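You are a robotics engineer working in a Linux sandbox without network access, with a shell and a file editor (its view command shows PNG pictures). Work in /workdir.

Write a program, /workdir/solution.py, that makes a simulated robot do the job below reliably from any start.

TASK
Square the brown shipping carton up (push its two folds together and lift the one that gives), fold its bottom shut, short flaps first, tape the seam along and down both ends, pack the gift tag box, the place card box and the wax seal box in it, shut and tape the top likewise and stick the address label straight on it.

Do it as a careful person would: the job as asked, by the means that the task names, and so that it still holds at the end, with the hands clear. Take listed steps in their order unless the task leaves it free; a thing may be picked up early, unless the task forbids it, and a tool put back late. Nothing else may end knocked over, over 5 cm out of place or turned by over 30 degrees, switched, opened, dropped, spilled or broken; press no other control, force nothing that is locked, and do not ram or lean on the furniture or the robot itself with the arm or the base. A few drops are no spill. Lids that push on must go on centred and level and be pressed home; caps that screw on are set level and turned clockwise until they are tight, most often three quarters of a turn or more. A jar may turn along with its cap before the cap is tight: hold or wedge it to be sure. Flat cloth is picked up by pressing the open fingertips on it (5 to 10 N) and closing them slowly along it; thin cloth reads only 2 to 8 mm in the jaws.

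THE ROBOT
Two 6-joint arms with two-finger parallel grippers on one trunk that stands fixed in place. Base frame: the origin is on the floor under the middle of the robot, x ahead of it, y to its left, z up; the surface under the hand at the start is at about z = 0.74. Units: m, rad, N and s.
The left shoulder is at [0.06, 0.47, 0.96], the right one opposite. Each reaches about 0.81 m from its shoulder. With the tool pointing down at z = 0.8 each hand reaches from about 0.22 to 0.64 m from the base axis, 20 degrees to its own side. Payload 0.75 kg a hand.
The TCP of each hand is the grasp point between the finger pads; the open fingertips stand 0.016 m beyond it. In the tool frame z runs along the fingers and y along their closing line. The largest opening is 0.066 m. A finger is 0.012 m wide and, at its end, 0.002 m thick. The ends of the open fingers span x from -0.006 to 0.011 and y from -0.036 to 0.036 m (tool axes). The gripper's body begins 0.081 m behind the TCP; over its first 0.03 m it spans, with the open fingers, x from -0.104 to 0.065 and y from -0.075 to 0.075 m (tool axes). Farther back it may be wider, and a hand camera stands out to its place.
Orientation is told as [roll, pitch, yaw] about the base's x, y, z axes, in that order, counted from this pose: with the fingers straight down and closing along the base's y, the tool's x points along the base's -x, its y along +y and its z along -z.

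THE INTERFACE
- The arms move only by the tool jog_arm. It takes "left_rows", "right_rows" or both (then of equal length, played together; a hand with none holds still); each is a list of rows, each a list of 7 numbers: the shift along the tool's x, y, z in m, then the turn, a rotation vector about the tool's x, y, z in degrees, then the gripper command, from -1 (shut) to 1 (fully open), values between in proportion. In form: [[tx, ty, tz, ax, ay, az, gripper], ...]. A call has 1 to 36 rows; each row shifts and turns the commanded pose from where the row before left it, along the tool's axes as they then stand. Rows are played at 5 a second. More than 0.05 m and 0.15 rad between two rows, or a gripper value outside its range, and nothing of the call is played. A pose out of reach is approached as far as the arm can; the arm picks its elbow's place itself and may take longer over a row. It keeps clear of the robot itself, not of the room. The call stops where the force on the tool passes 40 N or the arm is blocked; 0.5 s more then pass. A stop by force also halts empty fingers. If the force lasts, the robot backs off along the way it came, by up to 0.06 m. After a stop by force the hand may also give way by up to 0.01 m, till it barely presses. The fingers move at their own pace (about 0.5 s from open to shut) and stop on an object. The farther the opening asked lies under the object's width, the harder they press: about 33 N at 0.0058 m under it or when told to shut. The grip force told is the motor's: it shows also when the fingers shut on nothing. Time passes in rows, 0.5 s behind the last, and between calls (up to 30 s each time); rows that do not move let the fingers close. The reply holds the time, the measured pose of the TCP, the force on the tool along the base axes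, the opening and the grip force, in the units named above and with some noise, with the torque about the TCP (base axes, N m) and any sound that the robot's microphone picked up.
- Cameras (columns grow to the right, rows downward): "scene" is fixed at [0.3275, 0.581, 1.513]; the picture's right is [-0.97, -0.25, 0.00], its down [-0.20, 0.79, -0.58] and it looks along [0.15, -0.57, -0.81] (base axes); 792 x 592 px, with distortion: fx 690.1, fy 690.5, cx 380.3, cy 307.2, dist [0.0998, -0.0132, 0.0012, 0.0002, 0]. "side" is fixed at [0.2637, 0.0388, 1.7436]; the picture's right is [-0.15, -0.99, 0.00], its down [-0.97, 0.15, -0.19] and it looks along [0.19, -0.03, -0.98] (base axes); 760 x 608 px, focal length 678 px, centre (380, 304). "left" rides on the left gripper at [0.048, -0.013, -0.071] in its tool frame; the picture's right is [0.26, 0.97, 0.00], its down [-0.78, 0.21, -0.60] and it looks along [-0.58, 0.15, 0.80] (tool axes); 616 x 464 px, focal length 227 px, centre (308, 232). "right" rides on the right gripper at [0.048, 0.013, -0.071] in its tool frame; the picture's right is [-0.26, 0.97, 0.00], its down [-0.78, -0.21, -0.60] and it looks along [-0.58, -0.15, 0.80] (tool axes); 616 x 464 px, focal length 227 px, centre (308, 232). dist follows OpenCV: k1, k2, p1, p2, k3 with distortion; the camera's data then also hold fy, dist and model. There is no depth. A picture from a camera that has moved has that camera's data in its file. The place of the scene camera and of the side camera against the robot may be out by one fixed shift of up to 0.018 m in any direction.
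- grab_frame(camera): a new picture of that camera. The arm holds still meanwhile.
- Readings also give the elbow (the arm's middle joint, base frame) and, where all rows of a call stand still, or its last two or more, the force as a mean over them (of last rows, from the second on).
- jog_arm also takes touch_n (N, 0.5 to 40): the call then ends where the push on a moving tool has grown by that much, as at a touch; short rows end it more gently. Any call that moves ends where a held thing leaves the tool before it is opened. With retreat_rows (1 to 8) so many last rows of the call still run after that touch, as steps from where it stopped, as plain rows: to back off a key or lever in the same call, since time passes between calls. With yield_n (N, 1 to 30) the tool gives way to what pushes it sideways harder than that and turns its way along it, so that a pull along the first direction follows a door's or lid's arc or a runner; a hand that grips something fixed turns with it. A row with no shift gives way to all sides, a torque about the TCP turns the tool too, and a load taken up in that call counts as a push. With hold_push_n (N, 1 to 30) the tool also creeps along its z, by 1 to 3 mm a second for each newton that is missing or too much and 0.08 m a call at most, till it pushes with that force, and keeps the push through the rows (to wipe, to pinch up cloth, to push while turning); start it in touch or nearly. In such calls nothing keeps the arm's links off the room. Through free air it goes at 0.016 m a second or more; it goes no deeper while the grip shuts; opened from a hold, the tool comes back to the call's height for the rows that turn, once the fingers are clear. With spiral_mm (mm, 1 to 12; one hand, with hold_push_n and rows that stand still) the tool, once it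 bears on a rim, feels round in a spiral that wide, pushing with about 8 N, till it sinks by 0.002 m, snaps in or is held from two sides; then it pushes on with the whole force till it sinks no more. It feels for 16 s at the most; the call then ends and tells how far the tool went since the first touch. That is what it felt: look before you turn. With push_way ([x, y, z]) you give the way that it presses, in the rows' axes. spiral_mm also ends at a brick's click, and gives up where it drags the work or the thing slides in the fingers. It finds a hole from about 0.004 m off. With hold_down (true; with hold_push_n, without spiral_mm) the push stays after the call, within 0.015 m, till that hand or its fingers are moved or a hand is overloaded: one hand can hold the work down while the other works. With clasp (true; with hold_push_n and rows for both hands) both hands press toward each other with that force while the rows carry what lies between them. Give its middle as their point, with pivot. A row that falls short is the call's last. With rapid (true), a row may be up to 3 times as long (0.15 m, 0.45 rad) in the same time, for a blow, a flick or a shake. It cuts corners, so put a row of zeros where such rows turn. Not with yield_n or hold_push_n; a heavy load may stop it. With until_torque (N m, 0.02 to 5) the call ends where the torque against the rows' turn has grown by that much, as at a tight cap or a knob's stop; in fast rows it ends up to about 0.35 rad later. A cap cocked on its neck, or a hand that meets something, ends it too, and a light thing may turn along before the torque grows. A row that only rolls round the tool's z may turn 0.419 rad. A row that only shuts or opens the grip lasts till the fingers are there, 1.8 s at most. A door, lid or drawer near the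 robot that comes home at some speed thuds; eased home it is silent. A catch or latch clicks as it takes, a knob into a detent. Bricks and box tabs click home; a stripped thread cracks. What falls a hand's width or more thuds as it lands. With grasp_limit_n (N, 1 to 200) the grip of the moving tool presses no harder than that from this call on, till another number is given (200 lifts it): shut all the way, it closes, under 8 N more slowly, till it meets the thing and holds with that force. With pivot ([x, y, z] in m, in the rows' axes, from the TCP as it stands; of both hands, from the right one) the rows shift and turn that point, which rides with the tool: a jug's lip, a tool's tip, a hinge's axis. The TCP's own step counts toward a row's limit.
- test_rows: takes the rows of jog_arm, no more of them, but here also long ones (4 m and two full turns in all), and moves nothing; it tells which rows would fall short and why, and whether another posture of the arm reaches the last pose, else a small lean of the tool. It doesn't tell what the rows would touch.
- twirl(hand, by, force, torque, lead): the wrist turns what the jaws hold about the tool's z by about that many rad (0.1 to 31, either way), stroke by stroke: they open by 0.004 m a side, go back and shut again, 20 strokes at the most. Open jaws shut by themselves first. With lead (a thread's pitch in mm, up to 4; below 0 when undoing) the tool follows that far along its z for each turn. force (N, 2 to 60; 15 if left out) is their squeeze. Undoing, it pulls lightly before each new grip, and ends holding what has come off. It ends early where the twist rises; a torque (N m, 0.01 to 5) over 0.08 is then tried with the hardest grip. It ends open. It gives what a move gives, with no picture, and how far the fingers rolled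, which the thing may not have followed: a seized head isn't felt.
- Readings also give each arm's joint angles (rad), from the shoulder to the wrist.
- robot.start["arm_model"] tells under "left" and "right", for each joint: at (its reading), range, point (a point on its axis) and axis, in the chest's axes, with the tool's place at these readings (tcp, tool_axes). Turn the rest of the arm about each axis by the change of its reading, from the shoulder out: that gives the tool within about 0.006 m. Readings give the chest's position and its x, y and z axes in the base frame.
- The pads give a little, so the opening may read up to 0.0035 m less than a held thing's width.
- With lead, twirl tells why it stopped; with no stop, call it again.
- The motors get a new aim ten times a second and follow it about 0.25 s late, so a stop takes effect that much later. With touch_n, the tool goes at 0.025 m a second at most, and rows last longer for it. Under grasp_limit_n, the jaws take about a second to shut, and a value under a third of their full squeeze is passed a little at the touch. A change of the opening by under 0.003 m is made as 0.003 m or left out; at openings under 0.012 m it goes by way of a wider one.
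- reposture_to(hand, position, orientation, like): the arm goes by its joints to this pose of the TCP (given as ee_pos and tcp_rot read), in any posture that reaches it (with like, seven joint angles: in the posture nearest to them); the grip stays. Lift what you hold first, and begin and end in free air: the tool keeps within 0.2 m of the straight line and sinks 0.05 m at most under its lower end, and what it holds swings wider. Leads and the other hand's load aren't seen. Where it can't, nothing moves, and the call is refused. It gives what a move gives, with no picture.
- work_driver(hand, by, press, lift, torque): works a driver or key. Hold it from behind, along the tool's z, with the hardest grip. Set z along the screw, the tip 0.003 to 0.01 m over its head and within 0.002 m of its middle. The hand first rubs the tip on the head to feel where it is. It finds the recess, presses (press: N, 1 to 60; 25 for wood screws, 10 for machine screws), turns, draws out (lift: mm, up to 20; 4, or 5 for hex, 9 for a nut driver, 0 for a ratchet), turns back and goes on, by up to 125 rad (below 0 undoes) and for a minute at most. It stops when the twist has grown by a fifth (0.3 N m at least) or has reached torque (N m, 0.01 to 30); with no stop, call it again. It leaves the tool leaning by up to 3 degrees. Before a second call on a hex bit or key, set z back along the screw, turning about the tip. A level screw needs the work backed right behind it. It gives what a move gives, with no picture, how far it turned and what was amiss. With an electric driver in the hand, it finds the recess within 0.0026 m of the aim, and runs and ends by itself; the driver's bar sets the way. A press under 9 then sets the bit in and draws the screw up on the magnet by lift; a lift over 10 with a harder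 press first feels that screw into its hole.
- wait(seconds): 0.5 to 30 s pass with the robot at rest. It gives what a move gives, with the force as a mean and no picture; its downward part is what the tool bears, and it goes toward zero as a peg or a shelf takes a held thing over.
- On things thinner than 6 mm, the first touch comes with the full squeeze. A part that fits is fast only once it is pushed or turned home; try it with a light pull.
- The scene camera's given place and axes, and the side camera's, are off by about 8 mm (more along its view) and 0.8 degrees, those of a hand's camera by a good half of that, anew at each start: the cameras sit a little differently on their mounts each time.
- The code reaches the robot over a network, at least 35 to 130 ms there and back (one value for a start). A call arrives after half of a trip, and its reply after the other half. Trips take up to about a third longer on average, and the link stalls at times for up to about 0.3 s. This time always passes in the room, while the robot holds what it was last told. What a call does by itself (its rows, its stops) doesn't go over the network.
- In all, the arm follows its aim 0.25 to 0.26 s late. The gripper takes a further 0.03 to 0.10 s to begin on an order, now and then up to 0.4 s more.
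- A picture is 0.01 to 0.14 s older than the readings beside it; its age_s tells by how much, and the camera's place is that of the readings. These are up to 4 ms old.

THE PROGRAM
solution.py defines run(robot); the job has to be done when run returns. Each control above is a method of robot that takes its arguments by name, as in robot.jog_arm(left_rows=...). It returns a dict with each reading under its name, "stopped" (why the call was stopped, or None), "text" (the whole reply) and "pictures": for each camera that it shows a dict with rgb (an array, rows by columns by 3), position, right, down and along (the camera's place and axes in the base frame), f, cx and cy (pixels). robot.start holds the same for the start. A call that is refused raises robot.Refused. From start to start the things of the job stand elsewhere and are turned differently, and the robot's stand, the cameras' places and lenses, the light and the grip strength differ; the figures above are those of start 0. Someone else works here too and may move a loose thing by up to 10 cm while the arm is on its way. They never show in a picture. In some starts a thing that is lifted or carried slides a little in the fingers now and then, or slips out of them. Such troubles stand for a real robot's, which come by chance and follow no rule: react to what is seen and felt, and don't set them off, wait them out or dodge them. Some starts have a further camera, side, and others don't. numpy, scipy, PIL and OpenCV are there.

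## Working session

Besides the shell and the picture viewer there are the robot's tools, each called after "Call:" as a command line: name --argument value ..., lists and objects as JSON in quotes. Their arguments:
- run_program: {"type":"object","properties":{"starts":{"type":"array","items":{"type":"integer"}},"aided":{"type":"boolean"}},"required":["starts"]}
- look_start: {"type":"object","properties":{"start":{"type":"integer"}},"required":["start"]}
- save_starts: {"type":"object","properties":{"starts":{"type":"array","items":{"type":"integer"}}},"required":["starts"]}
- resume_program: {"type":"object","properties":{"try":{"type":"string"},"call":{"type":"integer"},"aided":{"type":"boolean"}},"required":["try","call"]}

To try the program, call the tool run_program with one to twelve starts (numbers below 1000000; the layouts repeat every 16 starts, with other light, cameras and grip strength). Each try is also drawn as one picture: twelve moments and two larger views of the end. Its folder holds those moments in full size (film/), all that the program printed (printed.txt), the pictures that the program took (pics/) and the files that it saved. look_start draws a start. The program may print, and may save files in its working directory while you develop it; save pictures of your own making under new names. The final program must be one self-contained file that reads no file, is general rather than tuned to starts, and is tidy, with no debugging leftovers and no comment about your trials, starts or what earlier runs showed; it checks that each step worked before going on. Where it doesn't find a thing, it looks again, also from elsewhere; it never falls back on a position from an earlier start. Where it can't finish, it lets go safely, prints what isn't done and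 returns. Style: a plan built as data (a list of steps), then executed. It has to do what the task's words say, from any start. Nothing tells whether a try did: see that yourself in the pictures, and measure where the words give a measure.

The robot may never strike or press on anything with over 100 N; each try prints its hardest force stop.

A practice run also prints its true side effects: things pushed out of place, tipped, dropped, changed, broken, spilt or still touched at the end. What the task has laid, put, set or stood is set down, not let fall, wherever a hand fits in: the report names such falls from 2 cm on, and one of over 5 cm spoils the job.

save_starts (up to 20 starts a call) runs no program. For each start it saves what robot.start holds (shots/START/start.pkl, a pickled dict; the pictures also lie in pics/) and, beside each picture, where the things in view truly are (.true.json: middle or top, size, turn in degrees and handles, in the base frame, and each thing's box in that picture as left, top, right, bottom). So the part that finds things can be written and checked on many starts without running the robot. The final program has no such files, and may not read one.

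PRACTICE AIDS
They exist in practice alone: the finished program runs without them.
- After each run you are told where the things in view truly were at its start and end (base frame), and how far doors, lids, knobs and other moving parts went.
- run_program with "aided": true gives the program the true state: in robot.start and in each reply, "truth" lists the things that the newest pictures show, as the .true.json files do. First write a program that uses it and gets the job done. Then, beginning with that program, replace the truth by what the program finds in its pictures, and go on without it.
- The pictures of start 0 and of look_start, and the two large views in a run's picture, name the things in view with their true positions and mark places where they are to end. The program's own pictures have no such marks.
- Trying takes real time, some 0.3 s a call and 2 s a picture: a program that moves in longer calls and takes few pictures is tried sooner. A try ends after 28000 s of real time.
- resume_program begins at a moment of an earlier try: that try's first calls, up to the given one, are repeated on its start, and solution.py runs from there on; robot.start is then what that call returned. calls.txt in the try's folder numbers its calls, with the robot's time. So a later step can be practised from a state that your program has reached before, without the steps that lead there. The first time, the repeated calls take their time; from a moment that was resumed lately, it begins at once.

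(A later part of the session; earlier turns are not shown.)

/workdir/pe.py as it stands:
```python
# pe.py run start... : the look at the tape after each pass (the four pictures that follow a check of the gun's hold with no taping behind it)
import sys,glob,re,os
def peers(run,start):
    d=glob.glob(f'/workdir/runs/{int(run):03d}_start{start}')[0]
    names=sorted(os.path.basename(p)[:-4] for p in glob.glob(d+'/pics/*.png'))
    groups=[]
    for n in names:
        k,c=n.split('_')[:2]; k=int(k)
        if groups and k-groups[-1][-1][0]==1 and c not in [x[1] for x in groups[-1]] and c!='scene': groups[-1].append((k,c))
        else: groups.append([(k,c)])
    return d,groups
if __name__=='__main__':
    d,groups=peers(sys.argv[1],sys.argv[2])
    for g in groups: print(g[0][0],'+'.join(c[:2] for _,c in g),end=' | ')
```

Call:
run_program --starts '[235,236,237,238,239,240,241,242,243,244,245,247]'

```text
start 235: the program ran to its end; ended at 852 s after 543 calls; force stops 0; side effects: none; picture: runs/111_start235/film.png
truly, at the start (base frame, m): brown shipping carton middle [0.491, 0.05, 0.742], turned -99.0 degrees; gift tag box middle [0.516, -0.285, 0.764], turned -16.0 degrees; brown shipping carton inside top [0.451, 0.056, 0.818], turned -99.0 degrees; place card box middle [0.653, -0.335, 0.763], turned -16.0 degrees; wax seal box middle [0.563, -0.387, 0.766], turned -16.0 degrees; address label middle [0.43, 0.253, 0.815], turned -60.0 degrees; brown shipping carton left bottom flap middle [0.417, 0.093, 0.748], turned to 0.0 degrees (shut 90.0, open 0.0); brown shipping carton front bottom flap middle [0.408, 0.064, 0.742], turned to 0.0 degrees (shut 90.0, open 0.0); brown shipping carton right wall middle [0.461, -0.128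, 0.744], turned to 2.0 degrees (shut 90.0, open 0.0); brown shipping carton left wall middle [0.495, 0.08, 0.748], turned to 2.0 degrees (shut 90.0, open 0.0); brown shipping carton right bottom flap middle [0.382, -0.114, 0.744], turned to -0.0 degrees (shut 90.0, open 0.0); brown shipping carton back wall middle [0.466, -0.098, 0.751], turned to 178.0 degrees (shut 90.0, open 0.0); brown shipping carton back bottom flap middle [0.383, -0.084, 0.751], turned to 0.0 degrees (shut 90.0, open 0.0); order board middle [0.58, -0.335, 0.744], turned -16.0 degrees; brown shipping carton back top flap middle [0.549, -0.112, 0.751], turned to 0.0 degrees (shut 90.0, open 0.0); label feeder middle [0.468, 0.276, 0.777], turned -60.0 degrees
truly, at the end (base frame, m): brown shipping carton middle [0.503, 0.069, 0.787], turned -71.0 degrees; address label middle [0.394, 0.025, 0.835], turned -160.0 degrees; label feeder middle [0.468, 0.276, 0.777], turned -60.0 degrees; brown shipping carton left top flap middle [0.408, 0.108, 0.829], turned to 90.0 degrees (shut 90.0, open 0.0)
truly, parts that move: brown shipping carton left bottom flap turns from 90 (shut) to 0 (open) degrees: 0 at the start, 0 to 100.6 on the way, 89.7 at the end; brown shipping carton front bottom flap turns from 90 (shut) to 0 (open) degrees: 0 at the start, -0.3 to 90.3 on the way, 90 at the end; brown shipping carton right wall turns from 90 (shut) to 0 (open) degrees: 2 at the start, 2 to 135 on the way, 89.9 at the end; brown shipping carton left wall turns from 90 (shut) to 0 (open) degrees: 2 at the start, 2 to 135 on the way, 89.9 at the end; brown shipping carton right bottom flap turns from 90 (shut) to 0 (open) degrees: -0 at the start, -0 to 100 on the way, 89.7 at the end; brown shipping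 carton back wall turns from 90 (shut) to 0 (open) degrees: 178 at the start, 45 to 178 on the way, 90.1 at the end; brown shipping carton back bottom flap turns from 90 (shut) to 0 (open) degrees: 0 at the start, -1.3 to 90.3 on the way, 90 at the end; brown shipping carton back top flap turns from 90 (shut) to 0 (open) degrees: 0 at the start, -0.9 to 90.3 on the way, 90.3 at the end
The job is done.

start 236: the program ran to its end; ended at 793 s after 538 calls; force stops 0; side effects: none; picture: runs/111_start236/film.png
truly, at the start (base frame, m): gift tag box middle [0.469, -0.354, 0.764], turned -155.0 degrees; brown shipping carton inside top [0.384, 0.118, 0.818], turned -83.0 degrees; place card box middle [0.333, -0.407, 0.763], turned -155.0 degrees; wax seal box middle [0.367, -0.308, 0.766], turned -155.0 degrees; address label middle [0.3, 0.39, 0.815], turned -108.0 degrees; brown shipping carton left bottom flap middle [0.34, 0.144, 0.748], turned to 0.0 degrees (shut 90.0, open 0.0); brown shipping carton front bottom flap middle [0.34, 0.113, 0.742], turned to 0.0 degrees (shut 90.0, open 0.0); brown shipping carton back bottom flap middle [0.357, -0.036, 0.751], turned to 0.0 degrees (shut 90.0, open 0.0); brown shipping carton left wall middle [0.419, 0.153, 0.748], turned to 2.0 degrees (shut 90.0, open 0.0); brown shipping carton right bottom flap middle [0.365, -0.065, 0.744], turned to -0.0 degrees (shut 90.0, open 0.0); brown shipping carton left top flap middle [0.499, 0.163, 0.748], turned to 0.0 degrees (shut 90.0, open 0.0); brown shipping carton back wall middle [0.441, -0.026, 0.751], turned to 178.0 degrees (shut 90.0, open 0.0); brown shipping carton right wall middle [0.444, -0.056, 0.744], turned to 2.0 degrees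 (shut 90.0, open 0.0); brown shipping carton front top flap middle [0.506, 0.133, 0.742], turned to 0.0 degrees (shut 90.0, open 0.0); label feeder middle [0.343, 0.376, 0.777], turned -108.0 degrees; brown shipping carton back top flap middle [0.524, -0.016, 0.751], turned to 0.0 degrees (shut 90.0, open 0.0)
truly, at the end (base frame, m): brown shipping carton middle [0.51, 0.071, 0.787], turned -72.0 degrees; address label middle [0.402, 0.032, 0.835], turned -161.0 degrees; label feeder middle [0.343, 0.376, 0.777], turned -108.0 degrees; order board middle [0.388, -0.359, 0.744], turned -155.0 degrees; red tape gun middle [0.515, 0.417, 0.769], turned -88.0 degrees
truly, parts that move: brown shipping carton left bottom flap turns from 90 (shut) to 0 (open) degrees: 0 at the start, 0 to 101 on the way, 89.7 at the end; brown shipping carton front bottom flap turns from 90 (shut) to 0 (open) degrees: 0 at the start, -0.3 to 90.3 on the way, 90 at the end; brown shipping carton back bottom flap turns from 90 (shut) to 0 (open) degrees: 0 at the start, -2.1 to 90.3 on the way, 90 at the end; brown shipping carton left wall turns from 90 (shut) to 0 (open) degrees: 2 at the start, 2 to 135 on the way, 89.9 at the end; brown shipping carton right bottom flap turns from 90 (shut) to 0 (open) degrees: -0 at the start, -0.1 to 99.8 on the way, 89.9 at the end; brown shipping carton left top flap turns from 90 (shut) to 0 (open) degrees: 0 at the start, 0 to 99.5 on the way, 90 at the end; brown shipping carton back wall turns from 90 (shut) to 0 (open) degrees: 178 at the start, 45 to 178 on the way, 90.1 at the end; brown shipping carton right wall turns from 90 (shut) to 0 (open) degrees: 2 at the start, 2 to 135 on the way, 89.9 at the end
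The job is done.

start 237: the program ran to its end; ended at 780 s after 534 calls; force stops 0; side effects: none; picture: runs/111_start237/film.png
truly, at the start (base frame, m): gift tag box middle [0.39, -0.457, 0.764], turned 62.0 degrees; brown shipping carton inside top [0.426, 0.012, 0.818], turned -88.0 degrees; place card box middle [0.468, -0.335, 0.763], turned 62.0 degrees; wax seal box middle [0.5, -0.434, 0.766], turned 62.0 degrees; address label middle [0.372, 0.28, 0.815], turned -67.0 degrees; order board middle [0.452, -0.406, 0.744], turned 62.0 degrees; brown shipping carton left bottom flap middle [0.385, 0.041, 0.748], turned to 0.0 degrees (shut 90.0, open 0.0); brown shipping carton front bottom flap middle [0.382, 0.011, 0.742], turned to 0.0 degrees (shut 90.0, open 0.0); brown shipping carton left wall middle [0.465, 0.044, 0.748], turned to 2.0 degrees (shut 90.0, open 0.0); brown shipping carton right wall middle [0.472, -0.167, 0.744], turned to 2.0 degrees (shut 90.0, open 0.0); brown shipping carton right bottom flap middle [0.392, -0.169, 0.744], turned to -0.0 degrees (shut 90.0, open 0.0); brown shipping carton right top flap middle [0.552, -0.164, 0.744], turned to -0.0 degrees (shut 90.0, open 0.0); brown shipping carton back wall middle [0.471, -0.136, 0.751], turned to 178.0 degrees (shut 90.0, open 0.0); brown shipping carton back bottom flap middle [0.387, -0.139, 0.751], turned to 0.0 degrees (shut 90.0, open 0.0); brown shipping carton back top flap middle [0.554, -0.134, 0.751], turned to 0.0 degrees (shut 90.0, open 0.0); brown shipping carton left top flap middle [0.545, 0.046, 0.748], turned to 0.0 degrees (shut 90.0, open 0.0)
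truly, at the end (base frame, m): brown shipping carton middle [0.507, 0.073, 0.787], turned -70.0 degrees; address label middle [0.394, 0.029, 0.835], turned -161.0 degrees; label feeder middle [0.413, 0.298, 0.777], turned -67.0 degrees; order board middle [0.452, -0.406, 0.744], turned 62.0 degrees
truly, parts that move: brown shipping carton left bottom flap turns from 90 (shut) to 0 (open) degrees: 0 at the start, 0 to 101.9 on the way, 89.7 at the end; brown shipping carton front bottom flap turns from 90 (shut) to 0 (open) degrees: 0 at the start, -0.5 to 90.3 on the way, 90 at the end; brown shipping carton left wall turns from 90 (shut) to 0 (open) degrees: 2 at the start, 2 to 135 on the way, 89.7 at the end; brown shipping carton right wall turns from 90 (shut) to 0 (open) degrees: 2 at the start, 2 to 135 on the way, 89.7 at the end; brown shipping carton right bottom flap turns from 90 (shut) to 0 (open) degrees: -0 at the start, -0 to 100 on the way, 89.7 at the end; brown shipping carton right top flap turns from 90 (shut) to 0 (open) degrees: -0 at the start, -0.1 to 99.5 on the way, 89.9 at the end; brown shipping carton back wall turns from 90 (shut) to 0 (open) degrees: 178 at the start, 45 to 178 on the way, 90.3 at the end; brown shipping carton back bottom flap turns from 90 (shut) to 0 (open) degrees: 0 at the start, -4.1 to 90.3 on the way, 90 at the end
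The job is done.

start 238: the program ran to its end; ended at 768 s after 532 calls; force stops 0; side effects: none; picture: runs/111_start238/film.png
truly, at the start (base frame, m): gift tag box middle [0.42, -0.319, 0.764], turned -23.0 degrees; brown shipping carton inside top [0.431, 0.049, 0.818], turned -95.0 degrees; place card box middle [0.549, -0.385, 0.763], turned -23.0 degrees; wax seal box middle [0.453, -0.426, 0.766], turned -23.0 degrees; address label middle [0.362, 0.277, 0.815], turned -107.0 degrees; brown shipping carton left bottom flap middle [0.393, 0.083, 0.748], turned to 0.0 degrees (shut 90.0, open 0.0); brown shipping carton front bottom flap middle [0.387, 0.053, 0.742], turned to 0.0 degrees (shut 90.0, open 0.0); label feeder middle [0.405, 0.264, 0.777], turned -107.0 degrees; brown shipping carton left wall middle [0.473, 0.076, 0.748], turned to 2.0 degrees (shut 90.0, open 0.0); brown shipping carton back bottom flap middle [0.374, -0.096, 0.751], turned to 0.0 degrees (shut 90.0, open 0.0); brown shipping carton right wall middle [0.455, -0.133, 0.744], turned to 2.0 degrees (shut 90.0, open 0.0); brown shipping carton back wall middle [0.457, -0.103, 0.751], turned to 178.0 degrees (shut 90.0, open 0.0); brown shipping carton left top flap middle [0.553, 0.069, 0.748], turned to 0.0 degrees (shut 90.0, open 0.0); brown shipping carton right top flap middle [0.534, -0.14, 0.744], turned to -0.0 degrees (shut 90.0, open 0.0); brown shipping carton front top flap middle [0.554, 0.039, 0.742], turned to 0.0 degrees (shut 90.0, open 0.0); brown shipping carton back top flap middle [0.541, -0.11, 0.751], turned to 0.0 degrees (shut 90.0, open 0.0)
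truly, at the end (base frame, m): brown shipping carton middle [0.506, 0.063, 0.787], turned -68.0 degrees; address label middle [0.398, 0.015, 0.835], turned -158.0 degrees; label feeder middle [0.405, 0.264, 0.777], turned -107.0 degrees; order board middle [0.477, -0.376, 0.744], turned -23.0 degrees
truly, parts that move: brown shipping carton left bottom flap turns from 90 (shut) to 0 (open) degrees: 0 at the start, 0 to 100.7 on the way, 89.7 at the end; brown shipping carton front bottom flap turns from 90 (shut) to 0 (open) degrees: 0 at the start, -0.3 to 90.3 on the way, 90 at the end; brown shipping carton left wall turns from 90 (shut) to 0 (open) degrees: 2 at the start, 2 to 135 on the way, 89.8 at the end; brown shipping carton back bottom flap turns from 90 (shut) to 0 (open) degrees: 0 at the start, -5.1 to 90.2 on the way, 90 at the end; brown shipping carton right wall turns from 90 (shut) to 0 (open) degrees: 2 at the start, 2 to 135 on the way, 89.8 at the end; brown shipping carton back wall turns from 90 (shut) to 0 (open) degrees: 178 at the start, 45 to 178 on the way, 90.2 at the end; brown shipping carton left top flap turns from 90 (shut) to 0 (open) degrees: 0 at the start, 0 to 100.4 on the way, 89.9 at the end; brown shipping carton right top flap turns from 90 (shut) to 0 (open) degrees: -0 at the start, -0.1 to 100.8 on the way, 89.9 at the end
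The job is done.

start 239: the program ran to its end; ended at 804 s after 548 calls; force stops 0; side effects: none; picture: runs/111_start239/film.png
truly, at the start (base frame, m): brown shipping carton middle [0.482, 0.034, 0.742], turned -87.0 degrees; gift tag box middle [0.605, -0.354, 0.764], turned -165.0 degrees; brown shipping carton inside top [0.443, 0.032, 0.818], turned -87.0 degrees; place card box middle [0.462, -0.381, 0.763], turned -165.0 degrees; wax seal box middle [0.513, -0.29, 0.766], turned -165.0 degrees; address label middle [0.383, 0.266, 0.815], turned -103.0 degrees; brown shipping carton left bottom flap middle [0.401, 0.06, 0.748], turned to 0.0 degrees (shut 90.0, open 0.0); brown shipping carton front bottom flap middle [0.399, 0.029, 0.742], turned to 0.0 degrees (shut 90.0, open 0.0); brown shipping carton left wall middle [0.481, 0.064, 0.748], turned to 2.0 degrees (shut 90.0, open 0.0); label feeder middle [0.427, 0.256, 0.777], turned -103.0 degrees; brown shipping carton right bottom flap middle [0.411, -0.15, 0.744], turned to -0.0 degrees (shut 90.0, open 0.0); order board middle [0.525, -0.344, 0.744], turned -165.0 degrees; brown shipping carton back bottom flap middle [0.406, -0.12, 0.751], turned to 0.0 degrees (shut 90.0, open 0.0); brown shipping carton left top flap middle [0.561, 0.068, 0.748], turned to 0.0 degrees (shut 90.0, open 0.0); brown shipping carton front top flap middle [0.566, 0.038, 0.742], turned to 0.0 degrees (shut 90.0, open 0.0); brown shipping carton back wall middle [0.49, -0.116, 0.751], turned to 178.0 degrees (shut 90.0, open 0.0)
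truly, at the end (base frame, m): brown shipping carton middle [0.493, 0.059, 0.787], turned -71.0 degrees; address label middle [0.38, 0.02, 0.835], turned -162.0 degrees; label feeder middle [0.427, 0.256, 0.777], turned -103.0 degrees
truly, parts that move: brown shipping carton left bottom flap turns from 90 (shut) to 0 (open) degrees: 0 at the start, 0 to 102.4 on the way, 89.7 at the end; brown shipping carton front bottom flap turns from 90 (shut) to 0 (open) degrees: 0 at the start, -0.3 to 90.3 on the way, 90 at the end; brown shipping carton left wall turns from 90 (shut) to 0 (open) degrees: 2 at the start, 2 to 135 on the way, 91.3 at the end; brown shipping carton right bottom flap turns from 90 (shut) to 0 (open) degrees: -0 at the start, -0 to 100.8 on the way, 89.7 at the end; brown shipping carton back bottom flap turns from 90 (shut) to 0 (open) degrees: 0 at the start, -1.2 to 90.3 on the way, 90 at the end; brown shipping carton left top flap turns from 90 (shut) to 0 (open) degrees: 0 at the start, 0 to 102.3 on the way, 89.9 at the end; brown shipping carton front top flap turns from 90 (shut) to 0 (open) degrees: 0 at the start, -3.3 to 90.3 on the way, 90.2 at the end; brown shipping carton back wall turns from 90 (shut) to 0 (open) degrees: 178 at the start, 45 to 178 on the way, 88.7 at the end
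The job is done.

start 240: the program ran to its end; ended at 794 s after 526 calls; force stops 0; side effects: none; picture: runs/111_start240/film.png
truly, at the start (base frame, m): gift tag box middle [0.472, -0.373, 0.764], turned 73.0 degrees; brown shipping carton inside top [0.4, 0.073, 0.818], turned -69.0 degrees; place card box middle [0.523, -0.237, 0.763], turned 73.0 degrees; wax seal box middle [0.574, -0.328, 0.766], turned 73.0 degrees; address label middle [0.373, 0.365, 0.815], turned -90.0 degrees; order board middle [0.522, -0.31, 0.744], turned 73.0 degrees; brown shipping carton left wall middle [0.426, 0.116, 0.748], turned to 2.0 degrees (shut 90.0, open 0.0); brown shipping carton left bottom flap middle [0.351, 0.086, 0.748], turned to 0.0 degrees (shut 90.0, open 0.0); brown shipping carton back bottom flap middle [0.413, -0.083, 0.751], turned to 0.0 degrees (shut 90.0, open 0.0); brown shipping carton left top flap middle [0.5, 0.145, 0.748], turned to 0.0 degrees (shut 90.0, open 0.0); brown shipping carton front bottom flap middle [0.358, 0.057, 0.742], turned to 0.0 degrees (shut 90.0, open 0.0); label feeder middle [0.418, 0.366, 0.777], turned -90.0 degrees; brown shipping carton front top flap middle [0.515, 0.118, 0.742], turned to 0.0 degrees (shut 90.0, open 0.0); brown shipping carton back wall middle [0.491, -0.052, 0.751], turned to 178.0 degrees (shut 90.0, open 0.0); brown shipping carton back top flap middle [0.569, -0.022, 0.751], turned to 0.0 degrees (shut 90.0, open 0.0); red tape gun middle [0.567, 0.424, 0.769], turned -88.0 degrees
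truly, at the end (base frame, m): brown shipping carton middle [0.482, 0.086, 0.787], turned -68.0 degrees; address label middle [0.379, 0.037, 0.835], turned -157.0 degrees; label feeder middle [0.418, 0.366, 0.777], turned -90.0 degrees; brown shipping carton left top flap middle [0.385, 0.121, 0.829], turned to 89.7 degrees (shut 90.0, open 0.0); brown shipping carton left wall middle [0.371, 0.157, 0.787], turned to 90.0 degrees (shut 90.0, open 0.0)
truly, parts that move: brown shipping carton left wall turns from 90 (shut) to 0 (open) degrees: 2 at the start, 2 to 135 on the way, 90 at the end; brown shipping carton left bottom flap turns from 90 (shut) to 0 (open) degrees: 0 at the start, 0 to 99.7 on the way, 89.7 at the end; brown shipping carton back bottom flap turns from 90 (shut) to 0 (open) degrees: 0 at the start, -1.3 to 90 on the way, 90 at the end; brown shipping carton left top flap turns from 90 (shut) to 0 (open) degrees: 0 at the start, 0 to 101 on the way, 89.7 at the end; brown shipping carton front bottom flap turns from 90 (shut) to 0 (open) degrees: 0 at the start, 0 to 90.1 on the way, 89.9 at the end; brown shipping carton front top flap turns from 90 (shut) to 0 (open) degrees: 0 at the start, -2.8 to 90 on the way, 89.9 at the end; brown shipping carton back wall turns from 90 (shut) to 0 (open) degrees: 178 at the start, 45 to 178 on the way, 90 at the end; brown shipping carton back top flap turns from 90 (shut) to 0 (open) degrees: 0 at the start, 0 to 90 on the way, 90 at the end
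The job is done.

start 241: the program ran to its end; ended at 193 s after 145 calls; force stops 0; side effects: none; picture: runs/111_start241/film.png
truly, at the start (base frame, m): gift tag box middle [0.638, -0.346, 0.764], turned 154.0 degrees; brown shipping carton inside top [0.504, 0.2, 0.818], turned -104.0 degrees; place card box middle [0.513, -0.273, 0.763], turned 154.0 degrees; wax seal box middle [0.61, -0.237, 0.766], turned 154.0 degrees; address label middle [0.449, 0.466, 0.815], turned -76.0 degrees; brown shipping carton front bottom flap middle [0.461, 0.21, 0.742], turned to 0.0 degrees (shut 90.0, open 0.0); brown shipping carton left bottom flap middle [0.472, 0.239, 0.748], turned to 0.0 degrees (shut 90.0, open 0.0); brown shipping carton back bottom flap middle [0.425, 0.065, 0.751], turned to 0.0 degrees (shut 90.0, open 0.0); brown shipping carton right bottom flap middle [0.421, 0.035, 0.744], turned to -0.0 degrees (shut 90.0, open 0.0); brown shipping carton left wall middle [0.55, 0.219, 0.748], turned to 2.0 degrees (shut 90.0, open 0.0); brown shipping carton back wall middle [0.506, 0.044, 0.751], turned to 178.0 degrees (shut 90.0, open 0.0); brown shipping carton right wall middle [0.499, 0.015, 0.744], turned to 2.0 degrees (shut 90.0, open 0.0); brown shipping carton left top flap middle [0.627, 0.2, 0.748], turned to 0.0 degrees (shut 90.0, open 0.0); brown shipping carton front top flap middle [0.624, 0.17, 0.742], turned to 0.0 degrees (shut 90.0, open 0.0); brown shipping carton back top flap middle [0.588, 0.024, 0.751], turned to 0.0 degrees (shut 90.0, open 0.0); brown shipping carton right top flap middle [0.576, -0.004, 0.744], turned to -0.0 degrees (shut 90.0, open 0.0)
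truly, at the end (base frame, m): brown shipping carton middle [0.392, 0.111, 0.861], turned -90.0 degrees; gift tag box middle [0.638, -0.346, 0.764], turned 154.0 degrees; brown shipping carton inside top [0.469, 0.112, 0.901], turned -90.0 degrees; place card box middle [0.513, -0.273, 0.763], turned 154.0 degrees; wax seal box middle [0.61, -0.237, 0.766], turned 154.0 degrees; address label middle [0.449, 0.466, 0.815], turned -76.0 degrees; brown shipping carton left bottom flap middle [0.468, 0.217, 0.941], turned to 1.3 degrees (shut 90.0, open 0.0); brown shipping carton front bottom flap middle [0.392, 0.111, 0.945], turned to 0.0 degrees (shut 90.0, open 0.0); brown shipping carton left wall middle [0.468, 0.218, 0.861], turned to 89.6 degrees (shut 90.0, open 0.0); label feeder middle [0.492, 0.478, 0.777], turned -76.0 degrees; brown shipping carton back bottom flap middle [0.546, 0.112, 0.945], turned to -0.9 degrees (shut 90.0, open 0.0); brown shipping carton left top flap middle [0.468, 0.218, 0.782], turned to 0.0 degrees (shut 90.0, open 0.0)
truly, parts that move: brown shipping carton front bottom flap turns from 90 (shut) to 0 (open) degrees: 0 at the start, -0.4 to 0.8 on the way, 0 at the end; brown shipping carton left bottom flap turns from 90 (shut) to 0 (open) degrees: 0 at the start, 0 to 1.8 on the way, 1.3 at the end; brown shipping carton back bottom flap turns from 90 (shut) to 0 (open) degrees: 0 at the start, -6.7 to 0.6 on the way, -0.9 at the end; brown shipping carton right bottom flap turns from 90 (shut) to 0 (open) degrees: -0 at the start, -0.1 to -0 on the way, -0.1 at the end; brown shipping carton left wall turns from 90 (shut) to 0 (open) degrees: 2 at the start, 2 to 135 on the way, 89.6 at the end; brown shipping carton back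 wall turns from 90 (shut) to 0 (open) degrees: 178 at the start, 45 to 178 on the way, 90.4 at the end; brown shipping carton right wall turns from 90 (shut) to 0 (open) degrees: 2 at the start, 2 to 135 on the way, 89.6 at the end; brown shipping carton left top flap turns from 90 (shut) to 0 (open) degrees: 0 at the start, 0 to 0 on the way, 0 at the end
Trying to fold the bottom's short flaps: the work is out of reach
Trying to fold the bottom's short flaps: the work is out of reach
Trying to fold the bottom's short flaps: the work is out of reach
Trying to fold the bottom's short flaps: the work is out of reach
Not done: fold the bottom's short flaps; fold the bottom's long flaps; tape the bottom; tip the carton over; stand it upright; pack the gift tag box; pack the place card box; make room between them; pack the wax seal box; fold the top's short flaps; fold the top's long flaps; tape the top; take the address label; stick the label on; see that the label lies straight.

start 242: the program ran to its end; ended at 771 s after 540 calls; force stops 0; side effects: none; picture: runs/111_start242/film.png
truly, at the start (base frame, m): gift tag box middle [0.522, -0.24, 0.764], turned -111.0 degrees; brown shipping carton inside top [0.456, 0.135, 0.818], turned -82.0 degrees; place card box middle [0.461, -0.372, 0.763], turned -111.0 degrees; wax seal box middle [0.416, -0.278, 0.766], turned -111.0 degrees; address label middle [0.436, 0.332, 0.815], turned -79.0 degrees; brown shipping carton left bottom flap middle [0.411, 0.16, 0.748], turned to 0.0 degrees (shut 90.0, open 0.0); brown shipping carton front bottom flap middle [0.412, 0.129, 0.742], turned to 0.0 degrees (shut 90.0, open 0.0); brown shipping carton left wall middle [0.491, 0.171,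 0.748], turned to 2.0 degrees (shut 90.0, open 0.0); label feeder middle [0.48, 0.341, 0.777], turned -79.0 degrees; brown shipping carton left top flap middle [0.57, 0.181, 0.748], turned to 0.0 degrees (shut 90.0, open 0.0); brown shipping carton front top flap middle [0.578, 0.152, 0.742], turned to 0.0 degrees (shut 90.0, open 0.0); brown shipping carton back bottom flap middle [0.432, -0.019, 0.751], turned to 0.0 degrees (shut 90.0, open 0.0); brown shipping carton right bottom flap middle [0.44, -0.049, 0.744], turned to -0.0 degrees (shut 90.0, open 0.0); brown shipping carton back wall middle [0.515, -0.008, 0.751], turned to 178.0 degrees (shut 90.0, open 0.0); brown shipping carton right wall middle [0.519, -0.038, 0.744], turned to 2.0 degrees (shut 90.0, open 0.0); brown shipping carton back top flap middle [0.598, 0.004, 0.751], turned to 0.0 degrees (shut 90.0, open 0.0)
truly, at the end (base frame, m): brown shipping carton middle [0.493, 0.08, 0.787], turned -72.0 degrees; address label middle [0.382, 0.039, 0.835], turned -161.0 degrees; label feeder middle [0.48, 0.341, 0.777], turned -79.0 degrees; brown shipping carton left top flap middle [0.398, 0.121, 0.829], turned to 89.9 degrees (shut 90.0, open 0.0); brown shipping carton left wall middle [0.386, 0.157, 0.787], turned to 89.9 degrees (shut 90.0, open 0.0)
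truly, parts that move: brown shipping carton left bottom flap turns from 90 (shut) to 0 (open) degrees: 0 at the start, 0 to 102.6 on the way, 89.7 at the end; brown shipping carton front bottom flap turns from 90 (shut) to 0 (open) degrees: 0 at the start, -0.2 to 90.3 on the way, 90 at the end; brown shipping carton left wall turns from 90 (shut) to 0 (open) degrees: 2 at the start, 2 to 135 on the way, 89.9 at the end; brown shipping carton left top flap turns from 90 (shut) to 0 (open) degrees: 0 at the start, 0 to 95.8 on the way, 89.9 at the end; brown shipping carton front top flap turns from 90 (shut) to 0 (open) degrees: 0 at the start, -1.3 to 90.3 on the way, 90.2 at the end; brown shipping carton back bottom flap turns from 90 (shut) to 0 (open) degrees: 0 at the start, -1.9 to 90.3 on the way, 90 at the end; brown shipping carton right bottom flap turns from 90 (shut) to 0 (open) degrees: -0 at the start, -0 to 100.2 on the way, 89.7 at the end; brown shipping carton back wall turns from 90 (shut) to 0 (open) degrees: 178 at the start, 45 to 178 on the way, 90.1 at the end
The job is done.

start 243: the program ran to its end; ended at 927 s after 619 calls; force stops 0; side effects: none; picture: runs/111_start243/film.png
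truly, at the start (base frame, m): brown shipping carton middle [0.442, 0.044, 0.742], turned -81.0 degrees; gift tag box middle [0.426, -0.323, 0.764], turned 15.0 degrees; brown shipping carton inside top [0.402, 0.038, 0.818], turned -81.0 degrees; place card box middle [0.569, -0.295, 0.763], turned 15.0 degrees; wax seal box middle [0.519, -0.386, 0.766], turned 15.0 degrees; address label middle [0.328, 0.32, 0.815], turned -80.0 degrees; brown shipping carton back bottom flap middle [0.383, -0.118, 0.751], turned to 0.0 degrees (shut 90.0, open 0.0); brown shipping carton back wall middle [0.465, -0.104, 0.751], turned to 178.0 degrees (shut 90.0, open 0.0); brown shipping carton left bottom flap middle [0.358, 0.061, 0.748], turned to 0.0 degrees (shut 90.0, open 0.0); brown shipping carton front bottom flap middle [0.359, 0.03, 0.742], turned to 0.0 degrees (shut 90.0, open 0.0); brown shipping carton left wall middle [0.437, 0.074, 0.748], turned to 2.0 degrees (shut 90.0, open 0.0); order board middle [0.507, -0.332, 0.744], turned 15.0 degrees; brown shipping carton back top flap middle [0.548, -0.091, 0.751], turned to 0.0 degrees (shut 90.0, open 0.0); brown shipping carton left top flap middle [0.516, 0.086, 0.748], turned to 0.0 degrees (shut 90.0, open 0.0); brown shipping carton front top flap middle [0.524, 0.057, 0.742], turned to 0.0 degrees (shut 90.0, open 0.0); label feeder middle [0.372, 0.328, 0.777], turned -80.0 degrees
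truly, at the end (base frame, m): brown shipping carton middle [0.502, 0.089, 0.787], turned -70.0 degrees; address label middle [0.394, 0.046, 0.835], turned -161.0 degrees; label feeder middle [0.372, 0.328, 0.777], turned -80.0 degrees; brown shipping carton left top flap middle [0.407, 0.127, 0.829], turned to 89.9 degrees (shut 90.0, open 0.0)
truly, parts that move: brown shipping carton back bottom flap turns from 90 (shut) to 0 (open) degrees: 0 at the start, -1.4 to 90.3 on the way, 90 at the end; brown shipping carton back wall turns from 90 (shut) to 0 (open) degrees: 178 at the start, 45 to 178 on the way, 90.2 at the end; brown shipping carton left bottom flap turns from 90 (shut) to 0 (open) degrees: 0 at the start, 0 to 99.8 on the way, 89.7 at the end; brown shipping carton front bottom flap turns from 90 (shut) to 0 (open) degrees: 0 at the start, 0 to 90.3 on the way, 90 at the end; brown shipping carton left wall turns from 90 (shut) to 0 (open) degrees: 2 at the start, 2 to 135 on the way, 89.8 at the end; brown shipping carton back top flap turns from 90 (shut) to 0 (open) degrees: 0 at the start, 0 to 90.3 on the way, 90.3 at the end; brown shipping carton left top flap turns from 90 (shut) to 0 (open) degrees: 0 at the start, 0 to 99.4 on the way, 89.9 at the end; brown shipping carton front top flap turns from 90 (shut) to 0 (open) degrees: 0 at the start, -2.9 to 90.3 on the way, 90.2 at the end
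Trying to tape the bottom: the tape does not run along the seam and down both ends
The job is done.

start 244: the program ran to its end; ended at 882 s after 598 calls; force stops 0; side effects: order label is still touched; picture: runs/111_start244/film.png
truly, at the start (base frame, m): brown shipping carton middle [0.412, 0.145, 0.742], turned -94.0 degrees; gift tag box middle [0.369, -0.226, 0.764], turned -39.0 degrees; brown shipping carton inside top [0.372, 0.148, 0.818], turned -94.0 degrees; place card box middle [0.475, -0.326, 0.763], turned -39.0 degrees; wax seal box middle [0.371, -0.338, 0.766], turned -39.0 degrees; address label middle [0.302, 0.427, 0.815], turned -94.0 degrees; brown shipping carton left bottom flap middle [0.334, 0.181, 0.748], turned to 0.0 degrees (shut 90.0, open 0.0); brown shipping carton front bottom flap middle [0.328, 0.151, 0.742], turned to 0.0 degrees (shut 90.0, open 0.0); brown shipping carton left wall middle [0.414, 0.175, 0.748], turned to 2.0 degrees (shut 90.0, open 0.0); brown shipping carton back bottom flap middle [0.318, 0.001, 0.751], turned to 0.0 degrees (shut 90.0, open 0.0); brown shipping carton back wall middle [0.402, -0.004, 0.751], turned to 178.0 degrees (shut 90.0, open 0.0); brown shipping carton left top flap middle [0.494, 0.17, 0.748], turned to 0.0 degrees (shut 90.0, open 0.0); brown shipping carton front top flap middle [0.496, 0.14, 0.742], turned to 0.0 degrees (shut 90.0, open 0.0); label feeder middle [0.347, 0.424, 0.777], turned -94.0 degrees; brown shipping carton back top flap middle [0.486, -0.01, 0.751], turned to 0.0 degrees (shut 90.0, open 0.0); order board middle [0.408, -0.297, 0.744], turned -39.0 degrees
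truly, at the end (base frame, m): brown shipping carton middle [0.496, 0.05, 0.787], turned -74.0 degrees; address label middle [0.273, 0.442, 1.092], turned 88.0 degrees; label feeder middle [0.347, 0.424, 0.777], turned -94.0 degrees; order board middle [0.408, -0.297, 0.744], turned -39.0 degrees; red tape gun middle [0.518, 0.449, 0.769], turned -89.0 degrees
truly, parts that move: brown shipping carton left bottom flap turns from 90 (shut) to 0 (open) degrees: 0 at the start, 0 to 100.6 on the way, 89.7 at the end; brown shipping carton front bottom flap turns from 90 (shut) to 0 (open) degrees: 0 at the start, 0 to 90.3 on the way, 90 at the end; brown shipping carton left wall turns from 90 (shut) to 0 (open) degrees: 2 at the start, 2 to 135 on the way, 89.9 at the end; brown shipping carton back bottom flap turns from 90 (shut) to 0 (open) degrees: 0 at the start, -0.6 to 90.1 on the way, 90 at the end; brown shipping carton back wall turns from 90 (shut) to 0 (open) degrees: 178 at the start, 45 to 178 on the way, 90.1 at the end; brown shipping carton left top flap turns from 90 (shut) to 0 (open) degrees: 0 at the start, 0 to 100.6 on the way, 89.9 at the end; brown shipping carton front top flap turns from 90 (shut) to 0 (open) degrees: 0 at the start, -1.6 to 90.3 on the way, 90.2 at the end; brown shipping carton back top flap turns from 90 (shut) to 0 (open) degrees: 0 at the start, 0 to 90.3 on the way, 90.2 at the end
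Trying to see that the label lies straight: the label is not seen to lie straight on the top
Trying to see that the label lies straight: the label is not seen to lie straight on the top
Trying to see that the label lies straight: the label is not seen to lie straight on the top
Trying to see that the label lies straight: the label is not seen to lie straight on the top
Not done: see that the label lies straight.

start 245: the program ran to its end; ended at 760 s after 520 calls; force stops 0; side effects: none; picture: runs/111_start245/film.png
truly, at the start (base frame, m): brown shipping carton middle [0.411, 0.087, 0.742], turned -103.0 degrees; gift tag box middle [0.392, -0.282, 0.764], turned -17.0 degrees; brown shipping carton inside top [0.372, 0.096, 0.818], turned -103.0 degrees; place card box middle [0.528, -0.334, 0.763], turned -17.0 degrees; wax seal box middle [0.437, -0.384, 0.766], turned -17.0 degrees; address label middle [0.297, 0.334, 0.815], turned -73.0 degrees; brown shipping carton left bottom flap middle [0.34, 0.134, 0.748], turned to 0.0 degrees (shut 90.0, open 0.0); brown shipping carton front bottom flap middle [0.329, 0.106, 0.742], turned to 0.0 degrees (shut 90.0, open 0.0); brown shipping carton left wall middle [0.418, 0.116, 0.748], turned to 2.0 degrees (shut 90.0, open 0.0); brown shipping carton back bottom flap middle [0.296, -0.04, 0.751], turned to 0.0 degrees (shut 90.0, open 0.0); brown shipping carton left top flap middle [0.496, 0.099, 0.748], turned to 0.0 degrees (shut 90.0, open 0.0); brown shipping carton front top flap middle [0.493, 0.068, 0.742], turned to 0.0 degrees (shut 90.0, open 0.0); brown shipping carton back wall middle [0.378, -0.059, 0.751], turned to 178.0 degrees (shut 90.0, open 0.0); label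 feeder middle [0.34, 0.347, 0.777], turned -73.0 degrees; brown shipping carton back top flap middle [0.459, -0.078, 0.751], turned to 0.0 degrees (shut 90.0, open 0.0); order board middle [0.455, -0.332, 0.744], turned -17.0 degrees
truly, at the end (base frame, m): brown shipping carton middle [0.523, 0.071, 0.787], turned -71.0 degrees; address label middle [0.41, 0.032, 0.835], turned -161.0 degrees; label feeder middle [0.34, 0.347, 0.777], turned -73.0 degrees; order board middle [0.455, -0.332, 0.744], turned -17.0 degrees; red tape gun middle [0.529, 0.433, 0.769], turned -92.0 degrees
truly, parts that move: brown shipping carton left bottom flap turns from 90 (shut) to 0 (open) degrees: 0 at the start, 0 to 101.1 on the way, 89.7 at the end; brown shipping carton front bottom flap turns from 90 (shut) to 0 (open) degrees: 0 at the start, 0 to 90.3 on the way, 90 at the end; brown shipping carton left wall turns from 90 (shut) to 0 (open) degrees: 2 at the start, 2 to 135 on the way, 89.9 at the end; brown shipping carton back bottom flap turns from 90 (shut) to 0 (open) degrees: 0 at the start, -1.1 to 90.3 on the way, 90 at the end; brown shipping carton left top flap turns from 90 (shut) to 0 (open) degrees: 0 at the start, 0 to 99.5 on the way, 90 at the end; brown shipping carton front top flap turns from 90 (shut) to 0 (open) degrees: 0 at the start, -1.1 to 90.3 on the way, 90.2 at the end; brown shipping carton back wall turns from 90 (shut) to 0 (open) degrees: 178 at the start, 45 to 178 on the way, 90.1 at the end; brown shipping carton back top flap turns from 90 (shut) to 0 (open) degrees: 0 at the start, -0.2 to 90.3 on the way, 90.3 at the end
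The job is done.

start 247: the program ran to its end; ended at 776 s after 517 calls; force stops 0; side effects: none; picture: runs/111_start247/film.png
truly, at the start (base frame, m): gift tag box middle [0.436, -0.429, 0.764], turned 69.0 degrees; brown shipping carton inside top [0.418, 0.089, 0.818], turned -97.0 degrees; place card box middle [0.498, -0.298, 0.763], turned 69.0 degrees; wax seal box middle [0.541, -0.392, 0.766], turned 69.0 degrees; address label middle [0.325, 0.343, 0.815], turned -81.0 degrees; brown shipping carton left bottom flap middle [0.382, 0.124, 0.748], turned to 0.0 degrees (shut 90.0, open 0.0); brown shipping carton front bottom flap middle [0.375, 0.095, 0.742], turned to 0.0 degrees (shut 90.0, open 0.0); brown shipping carton left wall middle [0.461, 0.114, 0.748], turned to 2.0 degrees (shut 90.0, open 0.0); brown shipping carton back bottom flap middle [0.357, -0.054, 0.751], turned to 0.0 degrees (shut 90.0, open 0.0); label feeder middle [0.369, 0.35, 0.777], turned -81.0 degrees; brown shipping carton left top flap middle [0.541, 0.105, 0.748], turned to 0.0 degrees (shut 90.0, open 0.0); brown shipping carton back wall middle [0.44, -0.064, 0.751], turned to 178.0 degrees (shut 90.0, open 0.0); brown shipping carton right bottom flap middle [0.357, -0.085, 0.744], turned to -0.0 degrees (shut 90.0, open 0.0); brown shipping carton front top flap middle [0.541, 0.075, 0.742], turned to 0.0 degrees (shut 90.0, open 0.0); brown shipping carton right wall middle [0.436, -0.094, 0.744], turned to 2.0 degrees (shut 90.0, open 0.0); brown shipping carton right top flap middle [0.516, -0.104, 0.744], turned to -0.0 degrees (shut 90.0, open 0.0)
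truly, at the end (base frame, m): brown shipping carton middle [0.517, 0.055, 0.787], turned -72.0 degrees; address label middle [0.404, 0.015, 0.835], turned -163.0 degrees; label feeder middle [0.369, 0.35, 0.777], turned -81.0 degrees; order board middle [0.491, -0.37, 0.744], turned 69.0 degrees
truly, parts that move: brown shipping carton left bottom flap turns from 90 (shut) to 0 (open) degrees: 0 at the start, 0 to 101.4 on the way, 89.7 at the end; brown shipping carton front bottom flap turns from 90 (shut) to 0 (open) degrees: 0 at the start, 0 to 90.3 on the way, 90 at the end; brown shipping carton left wall turns from 90 (shut) to 0 (open) degrees: 2 at the start, 2 to 135 on the way, 89.9 at the end; brown shipping carton back bottom flap turns from 90 (shut) to 0 (open) degrees: 0 at the start, -0.6 to 90.3 on the way, 90 at the end; brown shipping carton left top flap turns from 90 (shut) to 0 (open) degrees: 0 at the start, 0 to 98.1 on the way, 89.9 at the end; brown shipping carton back wall turns from 90 (shut) to 0 (open) degrees: 178 at the start, 45 to 178 on the way, 90.1 at the end; brown shipping carton right bottom flap turns from 90 (shut) to 0 (open) degrees: -0 at the start, -0 to 100.7 on the way, 89.7 at the end; brown shipping carton front top flap turns from 90 (shut) to 0 (open) degrees: 0 at the start, -3.1 to 90.3 on the way, 90.2 at the end
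The job is done.
```

```bash
cd /workdir && cat src/m_label.py && python3 pe.py 111 244 | tail -c 420; echo; python3 pe.py 111 241 | tail -c 400; echo; sed -n 112,145p runs/111_start241/calls.txt | awk '{printf "%s:%s:%s ", $1,$2,substr($4,1,4)}'
```

```text
# ---------------------------------------------------------------- the address label

SLOPES = (55, 45, 35, 27)
JAWS = (0.058, 0.046, 0.034, 0.022)


def label_axes(ahead, slope, swing, roll):
    """The hand's axes with the label's end between the pads: it runs ahead and down, and the hand is swung in its plane."""
    R = aim(slant(ahead, slope), roll * np.cross(ahead, EZ))
    return rot(roll * rad(swing) * R[:, 1]) @ R


def label_place(carton):
    """The label's frame on the near top flap, along the seam."""
    return Pose(carton.top - 0.04 * carton.w, carton.level.R @ rot(-SQUARE * EZ))


def laying_path(carton, slope, swing, roll):
    """The label's far end comes down first and the rest follows it; then the fingers draw back."""
    first, touch = 0.04 - 0.065 * np.sin(rad(slope)), 0.065 * np.cos(rad(slope))
    steps = [(first, touch + over) for over in (0.053, 0.018, 0.003)] + [(-0.0244, 0.009), (-0.045, 0.009), (-0.06, 0.012), (-0.08, 0.04)]
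    return [tips_at(label_place(carton)((0, along, height)), label_axes(carton.u, slope, swing, roll)) for along, height in steps]


def laying_way(cell, swing, roll):
    """The hand lies as flat as the carton's top lets it."""
    paths = [laying_path(cell.carton, slope, swing, roll) for slope in SLOPES]
    return Way(cell.left, paths, cell.obstacles("carton") + placed(Pose(-0.008 * EZ), cell.carton.blocks()), 0.2)


def smoothing_path(carton, lean):
    """The fingertips press the label's far end, its middle and its near end."""
    def press(along, force, height):
        touch = pressing(label_place(carton)(along * EY), EZ, aim(slant(-carton.u, lean), -carton.u))
        return [touch + height * EZ, touch, touch.pushing(-force * EZ), touch, touch + height * EZ]

    far, middle, near = press(0.028, 6, 0.012), press(0.003, 9, 0.008), press(-0.026, 6, 0.025)
    return [far[0] + (0.05 * EZ + 0.01 * carton.u)] + far + middle + [middle[1] + 0.025 * EZ] + near + [near[-1] + 0.04 * EZ]


def peeling_path(feeder, slope, swing, roll):
    """The lower finger comes under the label's free end and bends it up. It stays there while the jaws close by steps;
    then the hand peels the label off."""
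    ahead = feeder.pose.R[:, 1]
    R, along, across = label_axes(ahead, slope, swing, roll), slant(ahead, slope), slant(ahead, slope + 90)
    under = tips_at(feeder.pose((0, -0.083, 0.0755)) + 0.012 * along + (JAWS[0] / 2 - 0.01) * across, R)
    bent = tips_at(feeder.pose((0, -0.058, 0.0755)) - 0.014 * along, R)
    return ([backed(under, 0.025) + 0.05 * EZ, backed(under, 0.025), under, under + 0.008 * across]
            + [bent + (opening - JAWS[-1]) / 2 * across for opening in JAWS] + [bent + (0.022 * EZ - 0.008 * ahead), bent + 0.08 * EZ])


def take_label(cell):
    """The left hand pinches the label's free end and peels it off the feeder."""
    arm, feeder, _ = cell.left, cell.known("label feeder"), cell.known("carton")
    arm.grip = -1.0
    holds = [hold for hold in product((0, 25, -25, 45, -45), (1, -1)) if laying_way(cell, *hold).ease > 0.05]
    arm.grip, options = grip_for(JAWS[0]), [(slope, *hold) for slope in (*SLOPES, 22) for hold in holds]
    way = Way(arm, [peeling_path(feeder, *option) for option in options], cell.obstacles("label feeder"), 0.15)
    cell.approach("label feeder", way)
    cell.move({arm: way.path[2:4]}, 0.04)
    for pose, opening in zip(way.path[4:], JAWS):
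        arm.grip = grip_for(opening)
        cell.move({arm: pose}, 0.04)
    cell.grip(arm, 0)
    cell.move({arm: way.path[-2:]}, 0.04)
    cell.label_hold = options[way.choice][1:]
    if agreement(cell.views(*cell.fixed, "left"), is_dark, cell.things["label feeder"].pose(FEEDER.patches[1][1])).mean() < 0.05:
        cell.release([arm], 0.03)
        raise Trouble("the label has not come off the feeder")
    cell.carry(arm, "label")


def stick_label(cell):
    """The left hand lays the label on the top; the right one presses it on, and holds it while the left one lets go."""
    left, right = cell.left, cell.right
    if not left.carried:
        return
    cell.known("carton")
    lay = laying_way(cell, *cell.label_hold)
    cell.approach("carton", lay)
    cell.move({left: lay.path[2:4]}, 0.03)
    right.grip = grip_for(0.02)
    press = Way(right, [smoothing_path(cell.carton, lean) for lean in (12, 22, 32, 42)])
    cell.begin(press)
    cell.move({right: press.path[2:9]}, 0.035)
    cell.release([left], 0.012)
    cell.move({left: lay.path[4:]}, 0.03)
    cell.move({right: press.path[9:]}, 0.04)


def check_label(cell):
    """Looks at the label from up to three places."""
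    cell.left.grip = cell.right.grip = 1.0
    for back in (0.25, 0.15, 0.35):
        cell.watch(cell.carton.top, 0.0, back)
        views = cell.views()
        place = label_place(cell.locate(cell.carton, views=views))
        label, support = Thing("label", place).fitted(views, WIDE)
        if support >= SEEN and label.pose.gap(place)[1] < rad(10):
            return
    raise Trouble("the label is not seen to lie straight on the top")
 sc+si+le+ri | 435 sc+si+le+ri | 467 sc+si+le+ri | 474 sc+si+le+ri | 484 sc+si+ri | 491 sc+si+le+ri | 496 sc+si+le+ri | 518 sc+si+ri | 531 sc+si+le+ri | 538 sc+si+le+ri | 549 sc+si+le | 555 sc+si+le+ri | 568 sc+si+le+ri | 573 sc+si+le+ri | 578 sc+si+le+ri | 583 sc+si+le+ri | 588 sc+si+le+ri | 593 sc+si+le+ri | 598 sc+si+le+ri | 603 sc+si+le+ri | 608 sc+si+le+ri | 613 sc+si+le+ri | 618 sc+si+le+ri | 623 sc+si+le+ri | 
0 le | 0 ri | 0 sc | 0 si | 3 sc+si | 6 le | 8 le | 11 le | 13 le | 15 le | 19 ri | 21 ri | 24 ri | 26 ri | 28 ri | 31 sc+si | 34 le+ri | 40 sc+si+le+ri | 49 sc+si+le+ri | 57 sc+si+le+ri | 68 sc+si+le+ri | 79 sc+si+le+ri | 89 sc+si+le+ri | 104 sc+si+le+ri | 112 sc+si+le+ri | 125 sc+si+le+ri | 133 sc+si+le+ri | 146 sc+si+le+ri | 151 sc+si+le+ri | 156 sc+si+le+ri | 161 sc+si+le+ri | 
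112:153.2:jog_ 113:154.2:jog_ 114:155.0:jog_ 115:155.1:grab 116:155.2:grab 117:155.2:grab 118:155.3:grab 119:156.7:jog_ 120:158.1:jog_ 121:165.1:jog_ 122:167.3:jog_ 123:169.3:jog_ 124:177.2:jog_ 125:177.9:jog_ 126:178.0:grab 127:178.1:grab 128:178.2:grab 129:178.2:grab 130:181.1:jog_ 131:181.1:grab 132:181.2:grab 133:181.3:grab 134:181.4:grab 135:184.6:jog_ 136:184.7:grab 137:184.8:grab 138:184.9:grab 139:185.0:grab 140:188.4:jog_ 141:188.4:grab 142:188.5:grab 143:188.7:grab 144:188.7:grab 145:193.2:jog_ 
```

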